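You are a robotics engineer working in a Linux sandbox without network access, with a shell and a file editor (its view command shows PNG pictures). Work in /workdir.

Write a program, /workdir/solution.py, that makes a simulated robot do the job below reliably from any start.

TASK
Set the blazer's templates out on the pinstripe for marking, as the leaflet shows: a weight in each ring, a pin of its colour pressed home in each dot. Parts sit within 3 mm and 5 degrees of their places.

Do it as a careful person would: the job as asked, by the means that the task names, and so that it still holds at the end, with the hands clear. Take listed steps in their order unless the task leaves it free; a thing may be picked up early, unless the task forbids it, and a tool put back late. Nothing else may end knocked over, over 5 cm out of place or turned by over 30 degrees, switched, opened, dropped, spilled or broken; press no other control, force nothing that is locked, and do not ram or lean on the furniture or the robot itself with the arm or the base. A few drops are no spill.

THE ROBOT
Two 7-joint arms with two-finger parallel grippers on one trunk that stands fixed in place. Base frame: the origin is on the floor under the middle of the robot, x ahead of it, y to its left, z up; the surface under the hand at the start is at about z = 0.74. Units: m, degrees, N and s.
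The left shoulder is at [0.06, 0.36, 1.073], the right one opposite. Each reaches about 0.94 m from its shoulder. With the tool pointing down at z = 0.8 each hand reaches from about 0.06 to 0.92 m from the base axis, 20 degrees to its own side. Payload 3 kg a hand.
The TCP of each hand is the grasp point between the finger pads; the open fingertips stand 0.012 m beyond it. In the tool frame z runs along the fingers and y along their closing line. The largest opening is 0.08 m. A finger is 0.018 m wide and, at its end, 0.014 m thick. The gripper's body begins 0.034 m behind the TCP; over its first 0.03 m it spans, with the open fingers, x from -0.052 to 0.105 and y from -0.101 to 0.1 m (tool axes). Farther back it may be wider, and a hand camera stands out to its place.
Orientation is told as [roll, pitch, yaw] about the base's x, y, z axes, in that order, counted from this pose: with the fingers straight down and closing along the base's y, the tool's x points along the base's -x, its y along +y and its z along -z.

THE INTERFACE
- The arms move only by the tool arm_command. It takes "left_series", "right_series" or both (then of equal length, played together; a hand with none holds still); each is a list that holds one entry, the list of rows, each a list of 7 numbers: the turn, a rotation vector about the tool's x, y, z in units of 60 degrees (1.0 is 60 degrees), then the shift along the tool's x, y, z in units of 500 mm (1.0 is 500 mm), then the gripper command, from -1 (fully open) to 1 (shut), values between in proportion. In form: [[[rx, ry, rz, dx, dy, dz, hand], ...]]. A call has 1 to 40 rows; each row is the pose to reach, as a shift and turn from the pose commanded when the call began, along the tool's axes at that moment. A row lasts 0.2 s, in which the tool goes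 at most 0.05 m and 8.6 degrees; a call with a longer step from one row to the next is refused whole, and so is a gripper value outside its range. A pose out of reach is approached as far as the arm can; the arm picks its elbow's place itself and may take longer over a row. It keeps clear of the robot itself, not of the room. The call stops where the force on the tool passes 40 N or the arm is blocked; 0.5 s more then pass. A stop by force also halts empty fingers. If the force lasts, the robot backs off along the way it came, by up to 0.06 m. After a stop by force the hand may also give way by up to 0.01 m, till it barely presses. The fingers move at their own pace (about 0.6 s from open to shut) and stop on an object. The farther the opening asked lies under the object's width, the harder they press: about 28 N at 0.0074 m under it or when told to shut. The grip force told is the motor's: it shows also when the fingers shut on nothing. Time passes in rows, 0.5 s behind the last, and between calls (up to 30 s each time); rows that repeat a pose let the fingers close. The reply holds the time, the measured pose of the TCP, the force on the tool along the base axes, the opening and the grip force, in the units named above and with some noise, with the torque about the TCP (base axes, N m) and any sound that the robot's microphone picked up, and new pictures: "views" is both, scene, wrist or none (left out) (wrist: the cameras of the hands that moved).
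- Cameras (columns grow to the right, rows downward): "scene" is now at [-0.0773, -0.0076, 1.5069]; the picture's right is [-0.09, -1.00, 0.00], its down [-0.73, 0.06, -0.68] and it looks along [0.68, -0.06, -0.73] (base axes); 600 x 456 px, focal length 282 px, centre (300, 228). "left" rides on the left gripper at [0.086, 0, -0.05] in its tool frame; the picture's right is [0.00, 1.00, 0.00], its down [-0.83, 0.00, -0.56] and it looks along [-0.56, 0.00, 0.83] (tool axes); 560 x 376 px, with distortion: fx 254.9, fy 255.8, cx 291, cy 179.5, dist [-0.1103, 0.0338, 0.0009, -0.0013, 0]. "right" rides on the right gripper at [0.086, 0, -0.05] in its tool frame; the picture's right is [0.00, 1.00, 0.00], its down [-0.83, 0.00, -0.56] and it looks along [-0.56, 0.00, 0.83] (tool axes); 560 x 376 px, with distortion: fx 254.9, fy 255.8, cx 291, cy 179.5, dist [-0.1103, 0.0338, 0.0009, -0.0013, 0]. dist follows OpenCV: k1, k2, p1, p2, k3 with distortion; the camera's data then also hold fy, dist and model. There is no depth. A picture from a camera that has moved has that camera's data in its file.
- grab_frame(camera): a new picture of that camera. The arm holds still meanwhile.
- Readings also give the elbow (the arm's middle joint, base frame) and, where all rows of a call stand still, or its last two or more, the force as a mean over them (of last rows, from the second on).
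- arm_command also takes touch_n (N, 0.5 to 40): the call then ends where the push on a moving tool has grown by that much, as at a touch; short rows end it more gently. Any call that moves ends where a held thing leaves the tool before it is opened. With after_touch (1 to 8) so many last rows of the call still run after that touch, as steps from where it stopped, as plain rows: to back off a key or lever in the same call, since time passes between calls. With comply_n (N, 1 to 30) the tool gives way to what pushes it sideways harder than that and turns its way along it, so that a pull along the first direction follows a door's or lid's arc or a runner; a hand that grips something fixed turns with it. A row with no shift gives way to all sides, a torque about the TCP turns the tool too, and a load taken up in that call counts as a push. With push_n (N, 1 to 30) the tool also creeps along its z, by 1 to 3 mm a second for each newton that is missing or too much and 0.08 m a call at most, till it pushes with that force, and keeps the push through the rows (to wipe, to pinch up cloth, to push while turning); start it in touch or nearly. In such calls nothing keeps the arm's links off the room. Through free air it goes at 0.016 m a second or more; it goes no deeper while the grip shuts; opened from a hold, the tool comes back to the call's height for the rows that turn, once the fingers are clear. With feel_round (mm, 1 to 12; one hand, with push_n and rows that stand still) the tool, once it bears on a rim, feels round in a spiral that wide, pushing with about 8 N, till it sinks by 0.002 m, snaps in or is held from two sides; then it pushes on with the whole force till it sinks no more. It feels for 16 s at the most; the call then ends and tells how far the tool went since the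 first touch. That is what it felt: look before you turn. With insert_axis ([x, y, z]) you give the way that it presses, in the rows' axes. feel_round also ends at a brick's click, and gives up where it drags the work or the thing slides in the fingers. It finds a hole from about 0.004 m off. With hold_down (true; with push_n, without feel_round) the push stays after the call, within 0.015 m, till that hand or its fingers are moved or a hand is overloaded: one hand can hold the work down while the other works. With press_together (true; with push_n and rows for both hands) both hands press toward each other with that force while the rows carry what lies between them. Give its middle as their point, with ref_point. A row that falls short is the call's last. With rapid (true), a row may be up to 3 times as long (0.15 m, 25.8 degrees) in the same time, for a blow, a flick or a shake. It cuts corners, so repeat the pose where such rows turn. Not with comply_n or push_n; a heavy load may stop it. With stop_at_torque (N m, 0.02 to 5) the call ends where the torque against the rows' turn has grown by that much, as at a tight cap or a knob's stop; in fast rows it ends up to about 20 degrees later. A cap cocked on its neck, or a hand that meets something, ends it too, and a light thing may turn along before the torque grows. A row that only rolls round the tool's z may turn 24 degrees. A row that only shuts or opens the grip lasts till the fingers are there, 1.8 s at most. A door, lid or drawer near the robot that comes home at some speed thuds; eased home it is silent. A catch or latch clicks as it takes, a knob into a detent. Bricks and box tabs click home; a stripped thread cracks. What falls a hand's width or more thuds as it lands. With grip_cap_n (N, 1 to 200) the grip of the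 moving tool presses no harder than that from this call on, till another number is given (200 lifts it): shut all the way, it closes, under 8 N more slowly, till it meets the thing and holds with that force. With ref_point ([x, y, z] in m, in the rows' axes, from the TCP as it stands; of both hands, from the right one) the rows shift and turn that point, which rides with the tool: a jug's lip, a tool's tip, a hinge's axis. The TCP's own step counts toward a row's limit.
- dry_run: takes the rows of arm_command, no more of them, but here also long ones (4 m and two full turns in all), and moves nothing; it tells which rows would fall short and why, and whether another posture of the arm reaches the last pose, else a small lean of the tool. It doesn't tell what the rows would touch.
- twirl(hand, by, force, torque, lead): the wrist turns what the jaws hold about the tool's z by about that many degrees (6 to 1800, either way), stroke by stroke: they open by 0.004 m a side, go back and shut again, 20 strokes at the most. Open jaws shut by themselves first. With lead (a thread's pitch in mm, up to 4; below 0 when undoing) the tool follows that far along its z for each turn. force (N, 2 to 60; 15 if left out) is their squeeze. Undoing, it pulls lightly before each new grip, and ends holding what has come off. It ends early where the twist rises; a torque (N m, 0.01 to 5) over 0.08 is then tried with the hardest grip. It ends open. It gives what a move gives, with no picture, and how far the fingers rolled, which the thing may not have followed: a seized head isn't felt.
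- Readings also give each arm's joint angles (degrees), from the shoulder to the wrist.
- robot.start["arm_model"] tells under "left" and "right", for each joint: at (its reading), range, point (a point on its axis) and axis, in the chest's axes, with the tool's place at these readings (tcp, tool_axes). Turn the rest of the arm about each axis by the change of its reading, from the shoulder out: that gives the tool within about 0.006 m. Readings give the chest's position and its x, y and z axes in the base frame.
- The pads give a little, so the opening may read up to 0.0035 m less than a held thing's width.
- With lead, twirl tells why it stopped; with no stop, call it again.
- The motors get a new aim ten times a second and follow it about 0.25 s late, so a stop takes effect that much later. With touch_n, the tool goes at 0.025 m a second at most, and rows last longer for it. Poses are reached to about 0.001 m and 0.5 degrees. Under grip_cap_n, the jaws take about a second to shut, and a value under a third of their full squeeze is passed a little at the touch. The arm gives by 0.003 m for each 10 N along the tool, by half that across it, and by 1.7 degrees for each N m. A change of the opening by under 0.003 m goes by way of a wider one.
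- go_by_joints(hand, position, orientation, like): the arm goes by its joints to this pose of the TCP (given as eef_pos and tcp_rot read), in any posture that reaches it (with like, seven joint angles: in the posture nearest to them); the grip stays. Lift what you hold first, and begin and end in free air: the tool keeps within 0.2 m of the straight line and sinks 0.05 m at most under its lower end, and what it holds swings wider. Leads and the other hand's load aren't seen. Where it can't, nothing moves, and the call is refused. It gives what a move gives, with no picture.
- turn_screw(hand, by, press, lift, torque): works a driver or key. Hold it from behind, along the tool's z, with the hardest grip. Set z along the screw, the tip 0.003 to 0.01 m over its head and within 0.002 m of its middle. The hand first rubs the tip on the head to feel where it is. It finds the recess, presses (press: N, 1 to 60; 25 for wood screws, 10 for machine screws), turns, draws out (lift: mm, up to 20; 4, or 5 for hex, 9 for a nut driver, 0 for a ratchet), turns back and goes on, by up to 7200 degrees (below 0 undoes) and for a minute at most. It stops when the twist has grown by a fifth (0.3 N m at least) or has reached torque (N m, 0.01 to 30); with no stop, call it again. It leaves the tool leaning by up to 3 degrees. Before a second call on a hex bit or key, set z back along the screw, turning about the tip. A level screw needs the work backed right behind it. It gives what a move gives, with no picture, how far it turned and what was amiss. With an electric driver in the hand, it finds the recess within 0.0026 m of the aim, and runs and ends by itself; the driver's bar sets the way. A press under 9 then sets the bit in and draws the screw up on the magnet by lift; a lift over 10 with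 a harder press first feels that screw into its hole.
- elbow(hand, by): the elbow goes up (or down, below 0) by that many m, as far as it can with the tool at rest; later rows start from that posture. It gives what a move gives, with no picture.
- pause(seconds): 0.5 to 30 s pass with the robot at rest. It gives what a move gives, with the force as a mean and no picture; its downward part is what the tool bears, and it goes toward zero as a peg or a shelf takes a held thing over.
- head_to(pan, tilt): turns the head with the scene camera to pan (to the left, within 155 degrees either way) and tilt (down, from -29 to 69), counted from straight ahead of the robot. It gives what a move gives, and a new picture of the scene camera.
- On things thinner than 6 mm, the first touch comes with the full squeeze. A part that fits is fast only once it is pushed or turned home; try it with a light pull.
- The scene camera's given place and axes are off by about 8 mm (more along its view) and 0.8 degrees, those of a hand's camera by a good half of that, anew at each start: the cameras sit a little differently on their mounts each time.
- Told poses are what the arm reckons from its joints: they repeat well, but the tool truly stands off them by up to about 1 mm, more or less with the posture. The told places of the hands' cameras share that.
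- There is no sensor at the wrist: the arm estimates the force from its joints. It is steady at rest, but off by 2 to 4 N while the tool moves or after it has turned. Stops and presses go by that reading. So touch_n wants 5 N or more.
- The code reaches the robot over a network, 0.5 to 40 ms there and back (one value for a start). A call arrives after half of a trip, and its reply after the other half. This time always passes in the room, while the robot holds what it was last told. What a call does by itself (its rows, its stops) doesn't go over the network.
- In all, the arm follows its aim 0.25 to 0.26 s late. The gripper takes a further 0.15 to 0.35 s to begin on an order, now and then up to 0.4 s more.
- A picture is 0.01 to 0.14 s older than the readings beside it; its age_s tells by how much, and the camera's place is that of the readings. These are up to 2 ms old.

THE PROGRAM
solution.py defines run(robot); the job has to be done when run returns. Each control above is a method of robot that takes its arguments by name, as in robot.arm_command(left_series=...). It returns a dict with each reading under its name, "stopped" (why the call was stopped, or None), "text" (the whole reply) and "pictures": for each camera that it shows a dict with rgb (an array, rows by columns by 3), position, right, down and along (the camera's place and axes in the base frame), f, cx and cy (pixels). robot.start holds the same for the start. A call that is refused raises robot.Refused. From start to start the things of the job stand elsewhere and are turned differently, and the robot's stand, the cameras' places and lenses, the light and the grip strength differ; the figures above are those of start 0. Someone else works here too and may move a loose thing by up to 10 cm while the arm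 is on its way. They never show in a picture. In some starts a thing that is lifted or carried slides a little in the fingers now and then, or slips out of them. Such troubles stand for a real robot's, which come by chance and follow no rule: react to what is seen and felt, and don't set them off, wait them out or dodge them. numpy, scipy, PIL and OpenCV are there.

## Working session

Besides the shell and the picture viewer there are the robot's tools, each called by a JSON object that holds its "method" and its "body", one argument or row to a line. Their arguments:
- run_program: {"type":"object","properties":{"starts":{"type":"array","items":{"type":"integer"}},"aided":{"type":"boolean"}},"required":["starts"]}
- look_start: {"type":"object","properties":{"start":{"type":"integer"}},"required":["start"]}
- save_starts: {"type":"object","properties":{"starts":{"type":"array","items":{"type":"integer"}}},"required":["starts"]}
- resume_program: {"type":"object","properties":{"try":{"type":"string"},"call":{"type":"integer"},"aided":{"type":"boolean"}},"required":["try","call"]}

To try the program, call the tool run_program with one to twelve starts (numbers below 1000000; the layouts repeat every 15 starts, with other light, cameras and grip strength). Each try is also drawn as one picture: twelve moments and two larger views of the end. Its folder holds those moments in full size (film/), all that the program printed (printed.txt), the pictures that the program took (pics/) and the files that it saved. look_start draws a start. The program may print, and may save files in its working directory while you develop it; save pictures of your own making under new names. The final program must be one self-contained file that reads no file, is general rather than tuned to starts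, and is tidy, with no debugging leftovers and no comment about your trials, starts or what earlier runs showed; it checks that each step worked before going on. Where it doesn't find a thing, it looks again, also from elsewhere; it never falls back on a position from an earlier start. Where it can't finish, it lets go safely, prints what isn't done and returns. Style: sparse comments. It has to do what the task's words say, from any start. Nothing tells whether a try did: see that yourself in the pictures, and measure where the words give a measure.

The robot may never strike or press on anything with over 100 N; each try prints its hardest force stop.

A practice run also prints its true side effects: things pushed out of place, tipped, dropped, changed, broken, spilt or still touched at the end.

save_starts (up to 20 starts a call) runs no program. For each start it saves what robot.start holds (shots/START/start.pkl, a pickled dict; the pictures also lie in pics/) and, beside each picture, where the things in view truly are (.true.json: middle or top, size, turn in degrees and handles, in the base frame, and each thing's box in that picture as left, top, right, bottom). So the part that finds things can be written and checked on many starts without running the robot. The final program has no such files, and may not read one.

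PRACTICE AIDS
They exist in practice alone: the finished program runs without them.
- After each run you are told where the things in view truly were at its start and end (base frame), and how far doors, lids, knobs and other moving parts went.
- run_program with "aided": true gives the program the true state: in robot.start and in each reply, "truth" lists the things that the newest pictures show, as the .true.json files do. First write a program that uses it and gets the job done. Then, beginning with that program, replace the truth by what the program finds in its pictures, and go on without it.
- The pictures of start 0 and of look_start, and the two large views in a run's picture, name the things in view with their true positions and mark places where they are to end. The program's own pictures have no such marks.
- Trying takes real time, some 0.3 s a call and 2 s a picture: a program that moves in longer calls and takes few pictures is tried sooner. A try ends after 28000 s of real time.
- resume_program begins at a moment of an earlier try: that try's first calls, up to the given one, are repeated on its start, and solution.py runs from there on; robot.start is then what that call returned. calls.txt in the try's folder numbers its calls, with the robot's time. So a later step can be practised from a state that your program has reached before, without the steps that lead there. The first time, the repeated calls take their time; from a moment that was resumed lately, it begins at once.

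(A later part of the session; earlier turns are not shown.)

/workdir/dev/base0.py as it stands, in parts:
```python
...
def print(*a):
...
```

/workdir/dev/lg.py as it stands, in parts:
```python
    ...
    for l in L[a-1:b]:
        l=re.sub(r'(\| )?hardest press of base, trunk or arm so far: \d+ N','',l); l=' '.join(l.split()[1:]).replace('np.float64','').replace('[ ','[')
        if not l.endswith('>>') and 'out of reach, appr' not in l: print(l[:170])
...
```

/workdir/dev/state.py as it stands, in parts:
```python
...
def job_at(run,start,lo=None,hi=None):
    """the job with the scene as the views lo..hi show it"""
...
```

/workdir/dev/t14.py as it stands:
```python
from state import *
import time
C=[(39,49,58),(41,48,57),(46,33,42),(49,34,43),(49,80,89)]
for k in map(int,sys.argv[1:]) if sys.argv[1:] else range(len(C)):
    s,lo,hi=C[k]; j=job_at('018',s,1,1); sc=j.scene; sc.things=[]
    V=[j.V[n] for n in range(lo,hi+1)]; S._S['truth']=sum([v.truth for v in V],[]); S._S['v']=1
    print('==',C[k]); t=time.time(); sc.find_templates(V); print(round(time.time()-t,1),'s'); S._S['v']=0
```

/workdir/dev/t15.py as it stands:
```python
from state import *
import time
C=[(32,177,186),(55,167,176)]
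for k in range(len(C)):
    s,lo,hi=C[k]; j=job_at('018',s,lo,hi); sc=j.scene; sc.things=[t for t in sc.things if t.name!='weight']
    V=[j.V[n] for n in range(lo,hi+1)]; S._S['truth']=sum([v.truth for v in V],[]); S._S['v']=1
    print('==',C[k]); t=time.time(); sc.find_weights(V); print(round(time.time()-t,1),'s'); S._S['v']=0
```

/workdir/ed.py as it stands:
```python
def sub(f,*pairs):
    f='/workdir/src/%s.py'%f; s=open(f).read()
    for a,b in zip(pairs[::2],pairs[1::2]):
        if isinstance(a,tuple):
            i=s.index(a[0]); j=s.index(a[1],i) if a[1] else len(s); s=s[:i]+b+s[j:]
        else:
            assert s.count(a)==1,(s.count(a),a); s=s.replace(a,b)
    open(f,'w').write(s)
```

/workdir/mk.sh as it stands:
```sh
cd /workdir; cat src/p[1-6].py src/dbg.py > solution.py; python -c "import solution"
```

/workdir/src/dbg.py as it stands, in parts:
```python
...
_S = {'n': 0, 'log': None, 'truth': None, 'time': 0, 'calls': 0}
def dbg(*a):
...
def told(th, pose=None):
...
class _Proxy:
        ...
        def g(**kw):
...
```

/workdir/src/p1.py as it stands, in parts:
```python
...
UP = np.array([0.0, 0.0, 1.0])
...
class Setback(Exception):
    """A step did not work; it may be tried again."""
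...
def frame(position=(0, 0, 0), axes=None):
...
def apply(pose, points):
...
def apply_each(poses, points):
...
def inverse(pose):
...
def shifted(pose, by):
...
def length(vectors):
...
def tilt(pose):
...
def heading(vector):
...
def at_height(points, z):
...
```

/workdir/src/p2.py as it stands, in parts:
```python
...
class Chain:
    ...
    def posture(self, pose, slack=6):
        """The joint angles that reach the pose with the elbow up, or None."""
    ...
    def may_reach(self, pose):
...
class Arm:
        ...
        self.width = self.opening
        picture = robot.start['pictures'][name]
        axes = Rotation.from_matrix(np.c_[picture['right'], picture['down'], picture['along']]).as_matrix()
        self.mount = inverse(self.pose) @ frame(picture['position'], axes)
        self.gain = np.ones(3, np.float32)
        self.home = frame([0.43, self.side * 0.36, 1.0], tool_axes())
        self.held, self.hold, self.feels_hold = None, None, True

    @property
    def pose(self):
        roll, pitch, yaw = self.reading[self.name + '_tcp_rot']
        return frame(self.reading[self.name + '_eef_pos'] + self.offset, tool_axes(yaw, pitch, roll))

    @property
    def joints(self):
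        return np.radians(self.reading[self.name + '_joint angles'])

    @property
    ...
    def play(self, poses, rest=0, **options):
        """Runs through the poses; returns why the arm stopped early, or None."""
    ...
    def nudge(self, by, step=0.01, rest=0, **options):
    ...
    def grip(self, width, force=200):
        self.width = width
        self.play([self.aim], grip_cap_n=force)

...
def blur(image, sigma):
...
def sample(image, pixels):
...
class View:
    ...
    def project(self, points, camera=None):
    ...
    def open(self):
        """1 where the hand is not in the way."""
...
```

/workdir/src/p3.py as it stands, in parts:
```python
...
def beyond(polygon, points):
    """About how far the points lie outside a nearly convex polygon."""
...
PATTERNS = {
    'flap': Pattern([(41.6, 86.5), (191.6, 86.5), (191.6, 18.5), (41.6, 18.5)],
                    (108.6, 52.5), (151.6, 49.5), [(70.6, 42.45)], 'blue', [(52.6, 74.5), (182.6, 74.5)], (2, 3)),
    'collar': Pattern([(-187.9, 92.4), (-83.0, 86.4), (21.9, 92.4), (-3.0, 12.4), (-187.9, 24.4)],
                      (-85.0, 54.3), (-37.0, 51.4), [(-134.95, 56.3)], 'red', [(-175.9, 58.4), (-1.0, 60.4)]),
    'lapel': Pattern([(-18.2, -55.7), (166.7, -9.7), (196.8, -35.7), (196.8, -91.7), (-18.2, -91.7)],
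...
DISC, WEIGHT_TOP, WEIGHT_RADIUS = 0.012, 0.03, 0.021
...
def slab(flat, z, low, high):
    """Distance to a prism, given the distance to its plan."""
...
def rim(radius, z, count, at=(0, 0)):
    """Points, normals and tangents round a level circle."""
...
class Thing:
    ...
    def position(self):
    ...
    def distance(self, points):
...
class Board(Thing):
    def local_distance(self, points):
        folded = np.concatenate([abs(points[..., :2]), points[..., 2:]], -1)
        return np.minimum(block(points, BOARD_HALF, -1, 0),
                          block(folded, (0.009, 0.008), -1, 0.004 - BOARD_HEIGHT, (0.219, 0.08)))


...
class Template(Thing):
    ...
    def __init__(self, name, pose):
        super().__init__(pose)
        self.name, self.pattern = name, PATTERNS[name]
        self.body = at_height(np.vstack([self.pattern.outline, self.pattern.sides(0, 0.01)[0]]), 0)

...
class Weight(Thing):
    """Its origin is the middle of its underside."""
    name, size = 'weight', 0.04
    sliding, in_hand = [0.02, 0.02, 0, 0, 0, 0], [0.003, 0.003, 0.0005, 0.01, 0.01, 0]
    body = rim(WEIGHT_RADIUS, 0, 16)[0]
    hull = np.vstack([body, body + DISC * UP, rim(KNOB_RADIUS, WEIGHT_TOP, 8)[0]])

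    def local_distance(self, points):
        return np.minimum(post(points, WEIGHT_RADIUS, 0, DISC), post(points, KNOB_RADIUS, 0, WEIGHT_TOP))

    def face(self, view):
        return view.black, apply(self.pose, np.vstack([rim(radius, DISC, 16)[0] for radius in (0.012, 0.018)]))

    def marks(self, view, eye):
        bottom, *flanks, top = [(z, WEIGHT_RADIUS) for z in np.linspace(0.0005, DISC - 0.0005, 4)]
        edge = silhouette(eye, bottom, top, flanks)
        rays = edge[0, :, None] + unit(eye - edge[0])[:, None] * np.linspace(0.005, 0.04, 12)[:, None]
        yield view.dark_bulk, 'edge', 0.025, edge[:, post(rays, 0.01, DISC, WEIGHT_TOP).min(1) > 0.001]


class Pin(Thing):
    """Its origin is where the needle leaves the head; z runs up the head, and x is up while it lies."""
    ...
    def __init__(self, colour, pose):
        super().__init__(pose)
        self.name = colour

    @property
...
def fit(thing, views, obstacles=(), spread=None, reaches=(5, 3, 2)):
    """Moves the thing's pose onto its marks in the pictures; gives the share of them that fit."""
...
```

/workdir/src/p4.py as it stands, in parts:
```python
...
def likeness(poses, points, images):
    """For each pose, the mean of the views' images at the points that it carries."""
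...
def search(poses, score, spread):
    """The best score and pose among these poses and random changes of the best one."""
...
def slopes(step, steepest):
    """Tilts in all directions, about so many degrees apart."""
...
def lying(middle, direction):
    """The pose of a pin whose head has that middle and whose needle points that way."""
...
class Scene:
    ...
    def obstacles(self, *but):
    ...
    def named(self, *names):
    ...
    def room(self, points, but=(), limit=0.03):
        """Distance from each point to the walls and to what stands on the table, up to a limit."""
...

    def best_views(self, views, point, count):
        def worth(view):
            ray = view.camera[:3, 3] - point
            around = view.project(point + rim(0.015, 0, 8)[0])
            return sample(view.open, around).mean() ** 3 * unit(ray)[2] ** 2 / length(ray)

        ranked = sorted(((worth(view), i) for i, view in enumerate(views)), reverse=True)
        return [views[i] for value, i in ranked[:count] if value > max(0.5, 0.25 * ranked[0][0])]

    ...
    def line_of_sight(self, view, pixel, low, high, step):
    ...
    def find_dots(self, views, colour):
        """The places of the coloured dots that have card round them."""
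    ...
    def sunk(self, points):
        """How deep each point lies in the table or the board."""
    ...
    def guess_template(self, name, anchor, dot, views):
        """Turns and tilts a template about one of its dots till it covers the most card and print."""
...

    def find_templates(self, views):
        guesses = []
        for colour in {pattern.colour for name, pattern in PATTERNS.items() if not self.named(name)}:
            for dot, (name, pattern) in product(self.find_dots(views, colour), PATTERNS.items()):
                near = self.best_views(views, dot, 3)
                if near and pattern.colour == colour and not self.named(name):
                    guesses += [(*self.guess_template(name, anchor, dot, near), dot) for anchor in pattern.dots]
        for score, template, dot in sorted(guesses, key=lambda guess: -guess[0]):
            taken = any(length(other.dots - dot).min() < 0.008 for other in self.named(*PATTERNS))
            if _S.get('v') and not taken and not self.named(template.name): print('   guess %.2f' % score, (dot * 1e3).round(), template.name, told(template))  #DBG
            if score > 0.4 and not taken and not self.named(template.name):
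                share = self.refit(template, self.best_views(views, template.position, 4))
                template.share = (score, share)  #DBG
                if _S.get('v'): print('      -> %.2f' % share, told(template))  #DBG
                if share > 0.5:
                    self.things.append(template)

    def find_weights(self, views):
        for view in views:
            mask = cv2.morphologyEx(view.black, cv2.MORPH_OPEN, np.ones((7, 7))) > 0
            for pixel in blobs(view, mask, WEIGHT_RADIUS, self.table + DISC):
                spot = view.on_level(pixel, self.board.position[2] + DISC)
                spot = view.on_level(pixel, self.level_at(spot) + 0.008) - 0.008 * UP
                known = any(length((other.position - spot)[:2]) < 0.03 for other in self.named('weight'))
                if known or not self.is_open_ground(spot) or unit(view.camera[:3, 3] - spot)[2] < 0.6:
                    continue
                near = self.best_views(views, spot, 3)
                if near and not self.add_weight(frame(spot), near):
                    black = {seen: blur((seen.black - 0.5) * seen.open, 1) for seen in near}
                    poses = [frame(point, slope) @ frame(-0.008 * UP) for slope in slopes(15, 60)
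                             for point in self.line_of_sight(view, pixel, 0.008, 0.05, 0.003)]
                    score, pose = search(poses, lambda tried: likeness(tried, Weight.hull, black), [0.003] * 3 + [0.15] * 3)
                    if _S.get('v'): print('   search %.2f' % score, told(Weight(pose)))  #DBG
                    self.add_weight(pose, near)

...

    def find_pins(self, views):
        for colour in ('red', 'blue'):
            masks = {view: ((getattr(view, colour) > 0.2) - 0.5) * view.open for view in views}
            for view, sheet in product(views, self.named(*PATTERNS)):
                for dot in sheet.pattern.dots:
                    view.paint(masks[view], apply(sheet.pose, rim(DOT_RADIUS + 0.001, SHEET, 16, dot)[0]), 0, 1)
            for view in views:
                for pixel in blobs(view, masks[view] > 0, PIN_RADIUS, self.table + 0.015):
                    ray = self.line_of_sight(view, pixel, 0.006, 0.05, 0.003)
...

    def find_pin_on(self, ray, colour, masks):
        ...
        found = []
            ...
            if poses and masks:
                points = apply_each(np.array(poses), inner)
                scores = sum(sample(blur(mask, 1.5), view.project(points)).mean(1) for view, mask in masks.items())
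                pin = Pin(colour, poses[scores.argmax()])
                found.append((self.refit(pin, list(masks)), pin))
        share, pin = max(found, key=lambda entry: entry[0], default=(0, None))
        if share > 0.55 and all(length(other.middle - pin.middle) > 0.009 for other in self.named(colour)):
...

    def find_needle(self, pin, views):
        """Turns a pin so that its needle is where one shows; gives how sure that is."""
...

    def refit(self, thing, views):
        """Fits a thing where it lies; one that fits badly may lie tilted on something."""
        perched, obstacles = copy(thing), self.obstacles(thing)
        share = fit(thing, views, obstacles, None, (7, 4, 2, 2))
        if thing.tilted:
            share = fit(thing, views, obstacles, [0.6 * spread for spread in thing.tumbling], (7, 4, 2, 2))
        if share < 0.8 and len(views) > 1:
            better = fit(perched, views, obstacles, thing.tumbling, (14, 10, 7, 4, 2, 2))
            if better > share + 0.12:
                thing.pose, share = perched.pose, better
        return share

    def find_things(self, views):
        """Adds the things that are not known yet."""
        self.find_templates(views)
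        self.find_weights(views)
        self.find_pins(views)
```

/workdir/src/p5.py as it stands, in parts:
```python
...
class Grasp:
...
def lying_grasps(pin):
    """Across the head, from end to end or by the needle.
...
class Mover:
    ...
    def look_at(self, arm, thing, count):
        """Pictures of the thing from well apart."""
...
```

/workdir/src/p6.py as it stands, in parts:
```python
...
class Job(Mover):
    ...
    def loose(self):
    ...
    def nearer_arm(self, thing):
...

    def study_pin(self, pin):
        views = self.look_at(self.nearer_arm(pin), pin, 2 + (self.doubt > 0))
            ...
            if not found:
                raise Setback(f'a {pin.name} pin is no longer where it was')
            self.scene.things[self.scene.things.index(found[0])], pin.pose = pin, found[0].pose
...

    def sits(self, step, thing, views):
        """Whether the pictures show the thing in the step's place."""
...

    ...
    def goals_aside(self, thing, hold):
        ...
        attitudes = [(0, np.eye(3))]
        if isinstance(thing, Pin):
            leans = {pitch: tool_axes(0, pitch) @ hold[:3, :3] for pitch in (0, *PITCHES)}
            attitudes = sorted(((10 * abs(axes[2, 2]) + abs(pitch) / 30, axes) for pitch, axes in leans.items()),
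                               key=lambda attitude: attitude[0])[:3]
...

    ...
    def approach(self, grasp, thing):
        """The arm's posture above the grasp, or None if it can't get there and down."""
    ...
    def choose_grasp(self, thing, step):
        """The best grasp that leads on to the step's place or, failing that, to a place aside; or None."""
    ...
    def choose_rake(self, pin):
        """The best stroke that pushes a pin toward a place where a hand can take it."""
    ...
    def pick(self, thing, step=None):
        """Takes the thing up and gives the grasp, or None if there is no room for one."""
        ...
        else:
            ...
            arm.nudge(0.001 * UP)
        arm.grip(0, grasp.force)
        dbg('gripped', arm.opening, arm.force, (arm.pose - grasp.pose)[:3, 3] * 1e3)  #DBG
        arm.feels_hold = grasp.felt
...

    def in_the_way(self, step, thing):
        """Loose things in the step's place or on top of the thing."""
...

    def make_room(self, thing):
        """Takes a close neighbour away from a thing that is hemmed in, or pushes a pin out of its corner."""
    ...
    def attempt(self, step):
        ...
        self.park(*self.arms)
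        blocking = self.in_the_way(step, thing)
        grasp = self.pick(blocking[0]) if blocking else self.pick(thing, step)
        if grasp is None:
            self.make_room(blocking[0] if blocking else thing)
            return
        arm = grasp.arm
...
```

```bash
cd /workdir && python - <<'E'
from ed import sub
sub('p4', ('                near = self.best_views(views, spot, 3)', '    def find_pins'), '''                near = self.best_views(views, spot, 3) or [view]
                share, weight = self.try_weight(frame(spot), near)
                if share < 0.75:
                    black = {seen: blur((seen.black - 0.5) * seen.open, 1) for seen in near}
                    poses = [frame(point, slope) @ frame(-0.008 * UP) for slope in slopes(15, 60)
                             for point in self.line_of_sight(view, pixel, 0.008, 0.05, 0.003)]
                    pose = search(poses, lambda tried: likeness(tried, Weight.hull, black), [0.003] * 3 + [0.15] * 3)[1]
                    perched = self.try_weight(pose, near)
                    if len(near) > 1 and perched[0] > share + 0.12:
                        share, weight = perched
                if share > 0.6:
                    self.things.append(weight)

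    def try_weight(self, pose, views):
        """Fits a weight near that pose; gives the share of its outline that the pictures bear out, and the weight."""
        weight = Weight(pose)
        share = fit(weight, views, self.obstacles(), weight.tumbling if weight.tilted else None, (8, 4, 2))
        face = apply(weight.pose, np.vstack([rim(radius, DISC, 12)[0] for radius in (0.006, 0.012, 0.017)]))
        black = sum(sample(view.black, view.project(face)).sum() for view in views)
        shown = sum(sample(view.open, view.project(face)).sum() for view in views)
        weight.share = (share, black / max(shown, 1))  #DBG
        if _S.get('v'): print('      -> ', np.array(weight.share), told(weight))  #DBG
        new = all(length(other.position - weight.position) > 0.02 for other in self.named('weight'))
        return share * (new and black > 0.75 * shown), weight

''', '''                points = apply_each(np.array(poses), inner)
                scores = sum(sample(blur(mask, 1.5), view.project(points)).mean(1) for view, mask in masks.items())
                pin = Pin(colour, poses[scores.argmax()])
                found.append((self.refit(pin, list(masks)), pin))
''', '''                scores = likeness(poses, inner, {view: blur(mask, 1.5) for view, mask in masks.items()})
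                pin = Pin(colour, poses[scores.argmax()])
                found.append((self.refit(pin, list(masks)), pin))
''', ('    def refit(self', '    def find_things'), '''    def refit(self, thing, views):
        """Fits a thing where it lies; one that fits badly may lie tilted on something."""
        def fitted(each, spread, reaches):
            share = fit(each, views, self.obstacles(thing), spread, reaches)
            return share * (self.sunk(each.position) < 0.005)

        perched = copy(thing)
        share = fitted(thing, None, (7, 4, 2, 2))
        if thing.tilted:
            share = fitted(thing, [0.6 * spread for spread in thing.tumbling], (7, 4, 2, 2))
        if share < 0.8 and len(views) > 1:
            better = fitted(perched, thing.tumbling, (14, 10, 7, 4, 2, 2))
            if better > share + 0.12:
                thing.pose, share = perched.pose, better
        thing.pose = shifted(thing.pose, np.clip(self.table - apply(thing.pose, thing.body)[:, 2].min(), 0, 0.002) * UP)
        return share

''')
sub('p3', '''    @property
    def tilted(self):''', '''    middle = position

    @property
    def tilted(self):''', '''    def local_distance(self, points):
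        return np.minimum(slab(beyond''', '''    def lies_under(self, other):
        local = apply(inverse(self.pose) @ other.pose, other.body)
        return (local[beyond(self.pattern.outline, local) < 0, 2] - 0.001).sum() > 0

    def local_distance(self, points):
        return np.minimum(slab(beyond''')
sub('p2', '''        self.play([self.aim], grip_cap_n=force)''', '''        return self.play([self.aim], grip_cap_n=force)''')
sub('p6', ('    def study_pin(self, pin):', '    def sits('), '''    def study(self, thing):
        """Takes a close look, and finds the thing anew if it does not lie as it seemed to."""
        views = self.look_at(self.nearer_arm(thing), thing, 2 + (self.doubt > 0))
        share = self.scene.refit(thing, views)
        dbg('study', share, told(thing))  #DBG
        if share < 0.7:
            self.scene.things.remove(thing)
            known = list(self.scene.things)
            self.scene.find_things(views)
            found = [other for other in self.scene.named(thing.name)
                     if other not in known and length(other.middle - thing.middle) < 0.05]
            if not found:
                raise Setback(f'the {thing.label} is no longer where it was')
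            self.scene.things[self.scene.things.index(found[0])], thing.pose = thing, found[0].pose
        if isinstance(thing, Pin):
            thing.sure = self.scene.find_needle(thing, views) > 0.3
        dbg('needle', getattr(thing, 'needle', None), told(thing))  #DBG

''', '''        if isinstance(thing, Pin):
            self.study_pin(thing)
''', '''        if isinstance(thing, Pin) or thing.tilted or self.doubt:
            self.study(thing)
''', '''        arm.grip(0, grasp.force)
''', '''        if arm.grip(0, grasp.force):
            arm.nudge(0.001 * UP)
            arm.grip(0, grasp.force)
''', ('    def in_the_way(', '    def make_room'), '''    def first_to_move(self, step, thing):
        """The thing itself, unless a loose thing lies in the step's place or on top of it."""
        there = copy(thing)
        there.pose = step.goal
        for other in self.loose():
            footprint = at_height(apply(other.pose, other.body), there.position[2] + 0.001)
            if other is not thing and there.distance(footprint).min() < 0.004:
                return self.uppermost(other)
        return self.uppermost(thing)

    def uppermost(self, thing, below=()):
        for other in self.loose() if isinstance(thing, Template) else ():
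            if other is not thing and other not in below and thing.lies_under(other):
                return self.uppermost(other, [*below, thing])
        return thing

''', '''        blocking = self.in_the_way(step, thing)
        grasp = self.pick(blocking[0]) if blocking else self.pick(thing, step)
        if grasp is None:
            self.make_room(blocking[0] if blocking else thing)
''', '''        first = self.first_to_move(step, thing)
        grasp = self.pick(first, step if first is thing else None)
        if grasp is None:
            self.make_room(first)
''')
import re
s=open('src/p6.py').read()
s=re.sub(r"\{(thing|arm\.held)\.name\}", r"{\1.label}", s); s=s.replace("a {pin.name} pin","the {pin.label}")
open('src/p6.py','w').write(s)
sub('p3', "self.name, self.pattern = name, PATTERNS[name]", "self.name, self.label, self.pattern = name, f'{name} template', PATTERNS[name]",
 "name, size = 'weight', 0.04", "name, label, size = 'weight', 'weight', 0.04", "        self.name = colour\n", "        self.name, self.label = colour, f'{colour} pin'\n")
E
grep -n "\.name}" src/p6.py; sh mk.sh; cd dev; (python t15.py; cat > t16.py <<'E'
from state import *
import subprocess
print(subprocess.getoutput("grep -n 'scene\|SETBACK' ../runs/018_start50/log.txt | cut -c1-70 | tail -8"))
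E
python t16.py) & python t4.py; wait
```

```text
== (32, 177, 186)
      ->  [0.74 0.98] @[ 605 -281  777] t0 ERR [-2.8  1.3  1.2] t0
      ->  [0.   0.92] @[ 614 -289  751] t25 ERR [  5.9  -7.1 -24.9] t0
      ->  [0.79 0.96] @[711 -99 775] t0 ERR [ 0.1 -1.5 -1.1] t0
      ->  [0.45 0.87] @[ 781 -210  772] t0 ERR [-3.6 -1.6  7.4] t41
      ->  [0.77 0.99] @[ 784 -209  762] t36 ERR [-0.8 -0.9 -2.6] t41
      ->  [0.   0.37] @[1012   82  754] t0 ERR [ 223.8 -101.2   -0.6] t0
      ->  [0.  0.4] @[989  48 795] t59 ERR [ 201.3 -134.9   39.6] t0
      ->  [0.   0.38] @[ 664 -271  772] t0 ERR [56.4 11.3 -3.6] t0
      ->  [0.09 0.32] @[ 676 -258  792] t52 ERR [68.4 23.8 15.8] t0
      ->  [0.91 1.  ] @[787 182 754] t0 ERR [-0.6 -1.1 -0.6] t0
0.4 s
== (55, 167, 176)
      ->  [0.65 0.99] @[665  -4 773] t0 ERR [ 2.9  0.9 -5.1] t16
      ->  [0.57 1.  ] @[669  -6 773] t63 ERR [ 7.  -1.5 -5.4] t16
      ->  [0.77 0.97] @[ 660 -138  776] t0 ERR [-0.2  0.2 -0.2] t0
      ->  [0.94 0.96] @[747 349 755] t0 ERR [-0.7 -0.4 -0.1] t0
      ->  [0.87 0.99] @[850 294 755] t0 ERR [-1.1 -0.2 -0.1] t0
0.2 s
134:  983 c564 v118 SETBACK Setback: no hand can get at a blue pin.
135: 1026 c589 v128 scene 13 12 fla[ 662 -143] col[663  51] lap[ 550 -
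139: 1037 c593 v129 SETBACK Setback: no hand can get at a blue pin.
140: 1085 c618 v139 scene 13 12 fla[ 662 -143] col[663  51] lap[ 550 -
144: 1094 c622 v140 SETBACK Setback: no hand can get at a blue pin.
145: 1139 c647 v150 scene 13 12 fla[ 662 -143] col[663  51] lap[ 550 -
149: 1148 c651 v151 SETBACK Setback: no hand can get at a blue pin.
151: 1196 c676 v161 scene 13 12 fla[ 662 -143] col[663  51] lap[ 550 -
== 1 t 2 7 0.93 0.62 0.45 [-388. -553.] [437. 767.] L[ 19. 227.]-89.0 L[-713.  116.]-90.0 R[139.5 165.5]-90.0 13
   cuff[ 0.5  -0.45] e[ 0. -0.  1.] y1 t0/0 [1.02 0.74] []; blue[0.75 0.14] e[-0.  0.  1.] y-179 t92/90 [0.85 0.39] [0.02 2.08]
== 2 t 1 8 0.90 0.52 0.47 [-385. -553.] [431. 764.] L[  7. 227.]-91.0 L[-710.  113.]-90.0 R[140.  165.5]-90.0 13
   red[ 0.58 -0.35] e[ 1. -1.  1.] y0 t6/9 [0.57 0.97] [2.   0.28]; red[ 0.81 -0.34] e[-0.  0.  0.] y0 t7/8 [0.76 0.96] [2.  0.3]
== 3 t 1 8 0.93 0.61 0.44 [-385. -553.] [434. 767.] L[ -2. 218.]-90.0 L[-710.  116.]-90.0 R[140.  165.5]-90.0 13
   red[ 0.54 -0.05] e[-1.  2. 14.] y-149 t170/10 [0.48 0.9 ] [0.5  0.82]; red[ 0.65 -0.11] e[ 0.  0. -0.] y0 t14/14 [0.31 0.91] [0.5  0.18]
== 4 t 1 7 0.94 0.62 0.47 [-391. -556.] [437. 776.] L[ -8. 218.]-89.0 L[-710.  119.]-91.0 R[140. 165.]-90.0 13
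   red[0.72 0.02] e[-1. -1.  1.] y0 t7/7 [0.41 0.97] [2.22 0.57]
== 5 t 1 8 0.91 0.61 0.46 [-388. -553.] [434. 776.] L[  1. 221.]-89.0 L[-674.  119.]-91.0 R[139.5 165.5]-90.0 13
   flap[0.59 0.39] e[-0.  0.  1.] y0 t0/0 [0.75 0.83] []; cuff[ 0.56 -0.49] e[0. 0. 1.] y0 t0/0 [0.56 0.8 ] []
== 6 t 1 7 0.96 0.62 0.47 [-388. -553.] [434. 776.] L[ 70. 224.]-89.0 L[-713.  116.]-90.0 R[140.  165.5]-90.0 13
   cuff[ 0.58 -0.42] e[-0.  0.  1.] y-0 t0/0 [0.63 0.83] []; red[ 0.7  -0.06] e[0. 0. 0.] y0 t0/0 [0.36 0.98] [0.5  0.06]; red[0.75 0.  ] e[-0.  0.  1.] y180 t91/90 [0.89 0.29] [0.09 1.86]
== 7 t 1 7 0.93 0.63 0.47 [-388. -553.] [434. 770.] L[  4. 221.]-88.0 L[-710.  116.]-90.0 R[140.  165.5]-90.0 13
   lapel[ 0.62 -0.43] e[ 0. -0.  0.] y0 t0/0 [0.73 0.87] []; red[ 0.72 -0.17] e[1. 1. 0.] y0 t6/6 [0.24 0.97] [2.   0.68]; blue[ 0.5  -0.26] e[-1.  1.  0.] y0 t9/9 [0.47 0.98] [2.21 0.02]
== 8 t 1 8 0.93 0.61 0.46 [-388. -553.] [431. 770.] L[ -2. 218.]-90.0 L[-710.  116.]-89.0 R[140.  165.5]-90.0 13
   red[ 0.61 -0.1 ] e[-0. -0. 14.] y-49 t179/0 [0.29 0.91] [0.5  0.88]; red[ 0.88 -0.33] e[ 0. -0.  0.] y1 t90/90 [1.  0.7] [0.08 0.18]; blue[ 0.69 -0.1 ] e[ 0. -0.  0.] y0 t1/0 [0.33 0.91] [0.5  0.07]
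== 9 t 1 6 0.94 0.38 0.47 [-385. -553.] [434. 770.] L[-50. 224.]-90.0 R[140. 165.]-90.0 13
   
== 10 t 1 7 0.94 0.46 0.45 [-385. -553.] [434. 770.] L[-14. 218.]-88.0 L[-713.  116.]-90.0 R[140.  165.5]-90.0 13
   blue[ 0.5  -0.21] e[ 0. -0. -0.] y-177 t88/81 [0.82 0.  ] [0.79 0.27]
== 11 t 1 6 0.92 0.64 0.46 [-385. -553.] [434. 776.] L[ -2. 218.]-90.0 L[-713.  116.]-90.0 R[140.  165.5]-90.0 13
   red[ 0.52 -0.23] e[ 1. -0. -0.] y-178 t89/90 [0.97 0.4 ] [1.01 0.16]; blue[ 0.67 -0.06] e[-0. -1. -0.] y0 t1/0 [0.2  0.95] [0.5  0.19]
== 12 t 1 6 0.94 0.63 0.47 [-385. -553.] [434. 773.] L[ -2. 218.]-90.0 L[-713.  116.]-90.0 R[139.5 165.5]-90.0 13
   
== 13 t 1 6 0.91 0.65 0.46 [-388. -553.] [434. 779.] L[ -2. 221.]-90.0 L[-710.  116.]-90.0 R[139.5 165.5]-90.0 13
   cuff[ 0.77 -0.54] e[-0.  0.  1.] y0 t0/0 [1.2  0.74] []
== 14 t 1 6 0.94 0.64 0.46 [-391. -553.] [434. 788.] L[  1. 215.]-91.0 L[-713.  119.]-90.0 R[140.5 165.5]-90.0 13
   red[0.73 0.04] e[-0. -1.  1.] y-2 t93/90 [0.85 0.39] [0.35 0.42]; red[ 0.74 -0.12] e[ 0. -0. -0.] y-180 t91/90 [0.92 0.  ] [0.   1.64]/workdir/dev/t16.py:3: SyntaxWarning: invalid escape sequence '\|'
  print(subprocess.getoutput("grep -n 'scene\|SETBACK' ../runs/018_start50/log.txt | cut -c1-70 | tail -8"))
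```

```bash
cd /workdir && python - <<'E'
from ed import sub
sub('p4', ('    def find_templates(self', '    def find_weights'), '''    def find_templates(self, views):
        guesses = []
        for colour in sorted({pattern.colour for name, pattern in PATTERNS.items() if not self.named(name)}):
            for dot, (name, pattern) in product(self.find_dots(views, colour), PATTERNS.items()):
                near = self.best_views(views, dot, 3, 0.06)
                for anchor in pattern.dots if near and pattern.colour == colour and not self.named(name) else ():
                    score, template = self.guess_template(name, anchor, dot, near)
                    if score > 0.35:
                        guesses.append((score / 2 + self.refit(template, near), template, dot))
        for score, template, dot in sorted(guesses, key=lambda guess: -guess[0]):
            if _S.get('v'): print('   guess %.2f' % score, (dot * 1e3).round(), template.name, told(template))  #DBG
            if not any(other.name == template.name or length(other.dots - dot).min() < 0.008
                       for other in self.named(*PATTERNS)):
                share = self.refit(template, self.best_views(views, template.position, 4, 0.06))
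                template.share = (score, share)  #DBG
                if _S.get('v'): print('      -> %.2f' % share, told(template))  #DBG
                if share > 0.5:
                    self.things.append(template)

''', 'def best_views(self, views, point, count):', 'def best_views(self, views, point, count, radius=0.015):', 'point + rim(0.015, 0, 8)[0]', 'point + rim(radius, 0, 12)[0]')
E
sh mk.sh; grep -h "needle (" runs/01[78]_start*/log.txt | awk '{ for(i=1;i<=NF;i++) if ($i ~ /^t[0-9]+$/) {v=substr($i,2)+0; if (v<45||v>135) print; break} }' | sed 's/np.float64//g' | cut -c1-140; cd dev; python t14.py 1 2 4 | cut -c1-100
```

```text
  944 c532 v114 needle ((2.378699017157979), (0.32359649431472504)) @[ 581 -349  762] t9 ERR [-0.3 -1.1  0.6] t9
 1258 c713 v149 needle (2.0, (0.7574638827449706)) @[ 805 -344  763] t7 ERR [-0.6 -1.  -0.8] t8
  707 c407 v95 needle (2.0, (0.1605502922328602)) @[723  22 762] t9 ERR [-0.1  0.7  0.2] t7
   92 c51 v22 needle (0.5, (0.13831787042439214)) @[671 -60 765] t1 ERR [ 0.3 -0.1 -0.4] t0
  872 c490 v105 needle ((2.3794274627365253), (0.23549493449207504)) @[ 581 -348  762] t10 ERR [ 0.  -0.1  0.6] t9
  926 c524 v111 needle (2.0, (0.6176141567550401)) @[ 806 -343  763] t6 ERR [-0.5  0.7 -0.7] t8
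   91 c51 v22 needle (0.5, (0.18353805151656785)) @[ 648 -106  763] t15 ERR [ 0.7 -0.5 -0.9] t14
  364 c207 v54 needle (0.5, (0.7045528277017619)) @[545 -56 777] t174 ERR [-0.3  0.5 13.8] y-147 t6
  485 c276 v74 needle (2.0, (0.5684422110458365)) @[545 -59 768] t1 ERR [-0.4 -1.2 -0.3] t0
  733 c420 v106 needle (0.5, (0.0)) @[624  75 749] t14 ERR [  4.7  -1.4 -14.7] t90
  453 c266 v70 needle (2.0, (0.056976540269793596)) @[ 496 -264  762] t9 ERR [-1.5 -0.5  1. ] t9
  599 c355 v84 needle (2.0, (0.38034161964056146)) @[ 722 -169  762] t6 ERR [ 0.5 -1.1  0.2] t6
== (41, 48, 57)
   guess 1.45 [666. 151. 761.] collar @[662  98 768] t0 ERR [ 0.6 -0.6  0.5] y-0 t0
      -> 0.79 @[662  98 768] t0 ERR [ 0.6 -0.5  0.4] y-0 t0
   guess 1.24 [ 562. -190.  785.] cuff @[ 589 -227  777] t20 ERR [0.4 0.3 0. ] y-0 t20
      -> 0.83 @[ 589 -227  777] t20 ERR [0.4 0.3 0. ] y-0 t20
   guess 1.00 [652. -55. 761.] flap @[ 662 -101  768] t0 ERR [-0.6  0.  -0.1] y0 t0
      -> 0.70 @[ 662 -101  768] t0 ERR [-0.7  0.1 -0.1] y-0 t0
   guess 0.92 [ 590. -177.  761.] lapel @[ 573 -199  768] t13 ERR [ 0.3  0.2 -0.5] y-0 t13
      -> 0.69 @[ 573 -199  768] t13 ERR [ 0.4  0.2 -0.5] y-0 t13
   guess 0.92 [ 562. -190.  785.] flap @[ 593 -229  775] t19 ERR [ -70.3 -127.9    6.9] y27 t0
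   guess 0.86 [ 614. -144.  772.] lapel @[ 573 -199  768] t13 ERR [ 0.1  0.1 -0.3] y-0 t13
   guess 0.60 [666. 151. 761.] lapel @[674 111 768] t1 ERR [100.7 309.7   0.1] y42 t13
   guess 0.59 [ 590. -177.  761.] collar @[ 560 -203  768] t11 ERR [-100.7 -301.6   -0.1] y-48 t0
   guess 0.43 [666. 151. 761.] lapel @[674  83 769] t0 ERR [101.  281.8   0.7] y44 t13
   guess 0.41 [ 614. -144.  772.] lapel @[ 604 -173  780] t0 ERR [31.2 26.2 11.6] y3 t13
   guess 0.39 [ 614. -144.  772.] collar @[ 615 -196  773] t15 ERR [ -46.2 -294.6    5.2] y3 t0
8.2 s
== (46, 33, 42)
   guess 1.59 [531. 453. 743.] flap @[491 429 751] t0 ERR [-0.8  0.6  1. ] y0 t0
      -> 1.00 @[491 429 751] t0 ERR [-0.8  0.6  1.2] y0 t0
   guess 1.37 [ 575. -290.  743.] lapel @[ 508 -278  751] t0 ERR [-0.2  1.   1.2] y0 t0
      -> 0.79 @[ 508 -278  751] t0 ERR [-0.2  1.   1.3] y0 t0
   guess 1.37 [ 538. -277.  743.] lapel @[ 508 -278  751] t0 ERR [-0.2  1.   1.2] y0 t0
   guess 1.26 [ 458. -447.  743.] cuff @[ 504 -446  751] t0 ERR [-0.1 -0.   0.8] y1 t0
      -> 0.77 @[ 504 -446  751] t0 ERR [-0.1  0.   0.8] y1 t0
   guess 1.00 [596. 270. 755.] collar @[640 241 765] t7 ERR [-1.4 -1.9 -3.3] y-0 t15
      -> 0.54 @[640 241 765] t8 ERR [-0.8 -2.1 -3.2] y-0 t15
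   guess 0.95 [ 458. -447.  743.] flap @[ 508 -446  749] t7 ERR [  16.4 -873.7   -1.4] y156 t0
   guess 0.65 [ 575. -290.  743.] lapel @[ 545 -291  752] t1 ERR [ 37.4 -12.1   1.8] y0 t0
   guess 0.63 [ 538. -277.  743.] collar @[ 500 -263  752] t1 ERR [-140.7 -506.   -16. ] y-165 t15
   guess 0.49 [531. 453. 743.] cuff @[494 432 746] t8 ERR [ -9.9 878.   -4.4] y-157 t0
   guess 0.47 [ 538. -277.  743.] lapel @[ 474 -256  761] t16 ERR [-34.4  23.1  11. ] y-1 t0
   guess 0.44 [ 575. -290.  743.] collar @[ 526 -272  752] t0 ERR [-114.8 -514.9  -16.5] y-168 t15
5.3 s
== (49, 80, 89)
   guess 1.57 [562. -71. 761.] cuff @[558 -25 768] t0 ERR [-0.2 -0.1  0.1] y-0 t0
      -> 0.92 @[558 -25 768] t0 ERR [-0.2 -0.2  0.5] y-0 t0
   guess 1.38 [665.  -0. 761.] collar @[661 -52 768] t0 ERR [-0.7 -0.3  0.1] y-0 t0
      -> 0.81 @[661 -52 768] t0 ERR [-0.6 -0.3  0.3] y-0 t0
   guess 1.22 [562. -71. 761.] flap @[556 -24 775] t3 ERR [-106.1  227.1    6.7] y179 t0
   guess 1.09 [ 643. -267.  778.] lapel @[ 618 -331  772] t12 ERR [-0.3 -0.2 -0.2] y0 t12
      -> 0.72 @[ 618 -331  772] t13 ERR [-0.5 -0.1 -0.1] y1 t12
   guess 1.00 [ 652. -206.  761.] flap @[ 662 -252  768] t0 ERR [ 0.4 -0.7  0.1] y0 t0
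      -> 0.80 @[ 662 -252  768] t0 ERR [ 0.4 -0.7  0.1] y0 t0
   guess 0.98 [ 623. -300.  771.] lapel @[ 614 -329  773] t11 ERR [-3.7  1.6  1. ] y-0 t12
   guess 0.77 [665.  -0. 761.] lapel @[678 -42 764] t4 ERR [ 59.6 289.   -7.7] y23 t12
   guess 0.74 [ 623. -300.  771.] collar @[ 599 -346  766] t17 ERR [ -62.8 -294.1   -1.5] y-22 t0
   guess 0.62 [ 643. -267.  778.] lapel @[ 637 -300  773] t13 ERR [19.4 31.5  0.7] y1 t12
   guess 0.58 [ 643. -267.  778.] collar @[ 609 -308  781] t18 ERR [ -52.8 -256.2   12.5] y-38 t0
   guess 0.55 [ 623. -300.  771.] lapel @[ 587 -358  776] t21 ERR [-31.4 -26.8   4.3] y1 t12
   guess 0.48 [ 652. -206.  761.] cuff @[ 646 -251  768] t0 ERR [  88.  -226.4    0.4] y167 t0
7.3 s
```

```bash
cd /workdir && grep -n "" runs/018_start48/log.txt | sed -n '42,85p' | sed 's/np.float64//g' | cut -c1-190
```

```text
42:  348 c200 v51 ===== flap template
43:  364 c207 v54 study 0.940677966101695 @[545 -57 763] t6 ERR [-0.2 -1.  -0.2] t6
44:  364 c207 v54 needle (0.5, (0.7045528277017619)) @[545 -56 777] t174 ERR [-0.3  0.5 13.8] y-147 t6
45:  366 c208 v54 grasp red left cost 6.3 room 4.2 w 15 yaw -78 lean 0 False 
46:  374 c211 v55 hover share 0.77 [-0.28  1.71  0.  ] @[544 -54 777] t174 ERR [-0.6  2.2 13.6] y-147 t6
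47:  381 c215 v55 gripped 0.0119 [-0.3 -0.1  0.4] [-0.34  0.06 -0.2 ]
48:  384 c216 v55    >> stopped in row 13 (left hand): the held thing left the tool; the commanded pose is now the measured one
49:  384 c216 v55 SETBACK Setback: the red did not come up.
50:  429 c243 v65 scene 13 12 col[664  49] fla[599 -60] cuf[ 542 -454] lap[ 607 -314] wei[777   0] wei[784 114] wei[820 319] wei[794 230] red[387   1] red[544 -59] red[734 146] blu[770  59] 
51:  429 c243 v65 ===== flap template
52:  434 c244 v65 grasp flap right cost 2.0 room 6.3 w 40 yaw 20 lean 0 True 
53:  438 c246 v66 hover share 0.97 [0.07 0.24 0.  ] @[604 -65 768] t0 ERR [ 0.  -0.4  0.1] y-0 t0
54:  445 c250 v66 gripped 0.0144 [-1.  -0.7 -0.4] [-0.16  0.32 -0.38]
55:  453 c255 v67 in hand flap share 0.93 [-0.08  0.   17.79] [-0.03  0.11 17.72] turn [0.18 0.08 0.  ] @[ 663 -152  788] t0 ERR [-0.4 -0.9 -0.8] y0 t0
56:  457 c258 v67 laid 0.0 [-0.8  0.  -0.1] [ 0.47 -0.17  0.18]
57:  467 c265 v69 sits flap template 2 share 0.98 [ 0.13  0.71 -0.17] tilt 0.1 yaw 0.0 @[ 663 -152  768] t0 ERR [-0.  -0.4 -0.2] y0 t0
58:  467 c265 v69 ===== review
59:  476 c271 v72 sits flap template 3 share 0.98 [ 0.17  0.56 -0.12] tilt 0.2 yaw 0.1 @[ 663 -152  768] t0 ERR [-0.2 -0.4 -0.1] y0 t0
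60:  476 c271 v72 sits collar template 2 share 0.94 [ 0.1  -0.32 -0.17] tilt 0.1 yaw -0.2 @[662  47 768] t0 ERR [-0.4 -0.7 -0.2] y-0 t0
61:  476 c271 v72 ===== lapel template
62:  485 c276 v74 study 0.9620253164556962 @[545 -59 768] t1 ERR [-0.4 -1.2 -0.3] t0
63:  485 c276 v74 needle (2.0, (0.5684422110458365)) @[545 -59 768] t1 ERR [-0.4 -1.2 -0.3] t0
64:  488 c277 v74 grasp red right cost 4.5 room 14.0 w 28 yaw -40 lean 1 False 
65:  492 c279 v75 hover share 0.97 [0.03 0.04 0.  ] @[545 -59 768] t1 ERR [-0.4 -1.2 -0.3] t0
66:  499 c283 v75 gripped 0.0112 [-0.2 -0.6  0.6] [-0.62  0.06 -0.17]
67:  519 c295 v76 ===== lapel template
68:  523 c297 v76 grasp lapel right cost 1.3 room 26.0 w 40 yaw -0 lean 0 True 
69:  527 c300 v77 hover share 0.98 [-0.23  0.04  0.  ] @[ 617 -323  750] t0 ERR [-0.7 -0.5  0.2] y0 t0
70:  535 c304 v77 gripped 0.0144 [ 0.5 -0.1 -0.4] [-0.11 -0.43 -0.  ]
71:  547 c313 v78 in hand lapel share 1.00 [-0.19  0.   18.16] [-0.23  0.07 18.34] turn [ 0.7  -0.01 -0.01] @[ 558 -125  788] t1 ERR [-0.7 -1.3 -0.8] y0 t0
72:  551 c316 v78 laid 0.0 [ 1.6  0.2 -0.2] [ 0.71 -0.23 -0.04]
73:  560 c323 v80 sits lapel template 2 share 1.00 [-0.11  0.57 -0.42] tilt 0.1 yaw 0.1 @[ 560 -125  768] t0 ERR [-0.4 -1.  -0.4] y0 t0
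74:  560 c323 v80 ===== cuff template
75:  563 c324 v80 grasp cuff right cost 1.2 room 26.0 w 40 yaw -0 lean 0 True 
76:  567 c327 v81 hover share 0.97 [-0.31 -0.29  0.  ] @[ 545 -454  750] t0 ERR [-0.7 -1.3 -0. ] y0 t0
77:  575 c331 v81 gripped 0.0145 [ 1.4  0.8 -0.8] [-0.04  0.05 -0.68]
78:  587 c338 v82 in hand cuff share 0.99 [-0.07  0.   17.06] [-0.24  0.11 16.94] turn [-0.25  0.05  0.14] @[557  74 788] t0 ERR [ 0.3 -0.6 -0.8] y-0 t0
79:  591 c341 v82 laid 0.0 [0.8 0.6 0.2] [ 0.39 -0.47 -0.05]
80:  601 c348 v84 sits cuff template 2 share 1.00 [ 0.43  0.2  -0.6 ] tilt 0.5 yaw -0.1 @[558  74 767] t1 ERR [-0.1 -1.3 -0.6] y0 t0
81:  601 c348 v84 ===== review
82:  609 c354 v87 sits flap template 3 share 0.98 [ 0.34  0.62 -0.5 ] tilt 0.1 yaw 0.0 @[ 663 -153  768] t0 ERR [-0.1 -0.6 -0.5] y0 t0
83:  609 c354 v87 sits collar template 2 share 0.83 [-0.93 -0.42 -0.92] tilt 0.4 yaw -0.2 @[661  48 767] t0 ERR [-0.6  0.3 -0.9] y-0 t0
84:  609 c354 v87 sits lapel template 3 share 0.88 [ 0.34  0.7  -0.2 ] tilt 0.5 yaw 0.1 @[ 560 -125  768] t0 ERR [-0.4 -1.4 -0.1] y0 t0
85:  617 c360 v90 sits cuff template 3 share 0.97 [ 0.55  0.2  -0.18] tilt 0.1 yaw -0.1 @[558  74 768] t0 ERR [-0.  -1.4 -0.2] y-0 t0
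```

```bash
cd /workdir && python - <<'E'
from ed import sub
sub('p4', "else 0.5 if self.board", "else 1.2 if self.board")
E
sh mk.sh; grep -n "SETBACK" runs/018_start50/log.txt | head -8 | cut -c1-120; sed -n '131,134p' runs/018_start50/log.txt | cut -c1-160; cd dev; cat > t16.py <<'E'
from state import *
j=job_at('018',50,119,128); p=near(j,433,-589); print(p.name,p.middle*1e3,heading(p.pose[:3,2]),tilt(p.pose),j.scene.low*1e3)
G=[Grasp(a,*f) for f in lying_grasps(p) for a in j.arms if a.chain.may_reach(f[0])]
R=np.concatenate([j.room([g.pose for g in G[i:i+200]],[g.width for g in G[i:i+200]],but=[p]) for i in range(0,len(G),200)])
for i in np.argsort(-R)[:6]: g=G[i]; print('%.1f'%(R[i]*1e3),'cost %.1f yaw %.0f lean %.0f w %.0f'%(g.cost,heading(-g.pose[:3,0]),180-tilt(g.pose),g.width*1e3),g.arm.name,g.arm.chain.posture(g.pose) is not None, j.approach(g,p) is not None)
E
python t16.py; python crop.py 018 50,116,130,433,-589,746,60
```

```text
20:  147 c85 v25 SETBACK (chaos) collar [597. 208. 816.]
21:  148 c86 v25 SETBACK Setback: the left arm was stopped: dropped.
45:  309 c185 v47 SETBACK (chaos) cuff [ 570. -260.  816.]
46:  310 c186 v47 SETBACK Setback: the right arm was stopped: dropped.
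67:  442 c261 v67 SETBACK (chaos) blue [ 620. -224.  827.]
68:  444 c262 v67 SETBACK Setback: the right arm was stopped: dropped.
134:  983 c564 v118 SETBACK Setback: no hand can get at a blue pin.
139: 1037 c593 v129 SETBACK Setback: no hand can get at a blue pin.
  972 c559 v117 ===== blue pin in the flap
  981 c563 v118 study 0.925 @[ 432 -588  746] t89 ERR [-0.9  1.  -0.1] y176 t89
  981 c563 v118 needle (np.float64(0.010894183567958201), np.float64(0.0)) @[ 432 -588  746] t89 ERR [-0.9  1.  -0.1] y176 t89
  983 c564 v118 SETBACK Setback: no hand can get at a blue pin.
blue [ 426.2  -584.18  746.1 ] 141.25890070909963 89.47679218287651 [ 221.38 -587.72]
-2.7 cost 12.0 yaw -93 lean 10 w 38 right True False
-2.7 cost 13.2 yaw -93 lean 10 w 31 right True False
-2.7 cost 8.9 yaw -87 lean 10 w 36 right True False
-2.7 cost 10.1 yaw -87 lean 10 w 29 right True False
-2.8 cost 9.7 yaw -81 lean 10 w 28 right True False
-3.0 cost 8.5 yaw -81 lean 10 w 35 right True False
50 [('blue marking pin', [0.433, -0.589, 0.746], 56.0, 89)]
```

View /workdir/m.png

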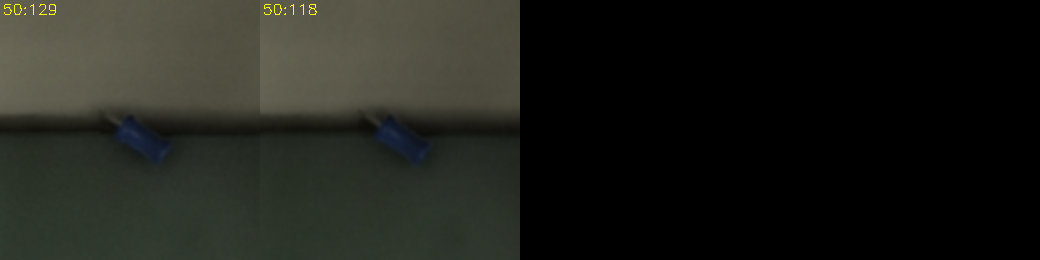

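```bash
cd /workdir && python - <<'E'
from ed import sub
sub('p4', "points[..., 1] - self.low[1], self.high[0]", "points[..., 1] - self.low[1] + WALL_GAP, self.high[0]")
sub('p1', "ROUGH_TABLE = 0.74\n", "ROUGH_TABLE, WALL_GAP = 0.74, 0.007\n")
E
sh mk.sh; cd dev; cat >> t16.py <<'E'
g=j.choose_grasp(p,None)
try: o=j.choose_rake(p); print('rake',o.room,o.stroke,180-tilt(o.pose))
except Setback as e: print(e)
for d in range(0,360,30):
  for gap in (0,):
    p.pose=lying(np.array([0.5,-0.58,j.scene.table+0.006]),d); y=apply(p.pose,p.body)[:,1].min(); p.pose=shifted(p.pose,[0,max(-0.600-y,-0.587+0.58),0])
    S.dbg=lambda *a:0
    g=j.choose_grasp(p,None)
    try: o=g or j.choose_rake(p); print(d,(p.middle*1e3).round(),'grasp' if g else 'rake','%.1f'%(o.room*1e3),'lean %.0f'%(180-tilt(o.pose)))
    except Setback as e: print(d,e)
E
python t16.py
```

```text
blue [ 426.2  -584.18  746.1 ] 141.25890070909963 89.47679218287651 [ 221.38 -587.72]
-1.4 cost 10.8 yaw -87 lean 18 w 38 right False False
-1.4 cost 12.0 yaw -87 lean 18 w 31 right False False
-1.6 cost 10.0 yaw -81 lean 18 w 37 right False False
-1.6 cost 11.2 yaw -81 lean 18 w 30 right False False
-1.7 cost 9.9 yaw -75 lean 18 w 29 right True False
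-1.8 cost 12.4 yaw -93 lean 18 w 41 right False False
no hand can get at the blue pin
0 no hand can get at the blue pin
30 no hand can get at the blue pin
60 no hand can get at the blue pin
90 no hand can get at the blue pin
120 no hand can get at the blue pin
150 no hand can get at the blue pin
180 no hand can get at the blue pin
210 no hand can get at the blue pin
240 no hand can get at the blue pin
270 no hand can get at the blue pin
300 no hand can get at the blue pin
330 no hand can get at the blue pin
```

```bash
cd /workdir && python - <<'E'
from ed import sub
sub('p4', "points[..., 1] - self.low[1] + WALL_GAP, self.high[0]", "points[..., 1] - self.low[1], self.high[0]")
sub('p1', "ROUGH_TABLE, WALL_GAP = 0.74, 0.007\n", "ROUGH_TABLE = 0.74\n")
sub('p6', "PATIENCE = 5", "PATIENCE = 7")
E
sh mk.sh; cd dev; (python t4.py 1 2 3 4 5 6 7 | grep -v '^ *$' | cut -c1-200 > a.txt) & python t4.py 8 9 10 11 12 13 14 | grep -v '^ *$' | cut -c1-200 > b.txt; wait; cat a.txt b.txt | awk '/^==/{printf "%s:%s ", $2,$NF} /t1[0-9][0-9]/{print}'; cd ..; cat src/chaos.py >> solution.py; cat dev/sb.py dev/odd.sh
```

```text
1:13 2:13 3:13 4:13 5:13 6:13 7:13 8:13 9:13 10:13 11:13 12:13 13:13 14:13 import sys,glob,re
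for d in sorted(glob.glob('/workdir/runs/%s_start*'%sys.argv[1]),key=lambda d:int(d.split('start')[1])):
    L=open(d+'/log.txt').read().split('\n'); n=int(d.split('start')[1])
    print('##',n,'L%d'%(n%15),' '.join(L[-2].split()))
    for i,l in enumerate(L):
        if 'SETBACK' in l or 'CRASH' in l: print('  ',i+1,l.split()[2],l.split('SETBACK')[-1].replace('Setback: ','')[:110])
cat /workdir/runs/$1_*/log.txt | grep -E '>>|POSTURE' | sed 's/.*>> //; s/.*POSTURE.*/POSTURE/; s/[0-9.]\+/N/g' | cut -c1-110 | sort | uniq -c | sort -rn | head -12
```

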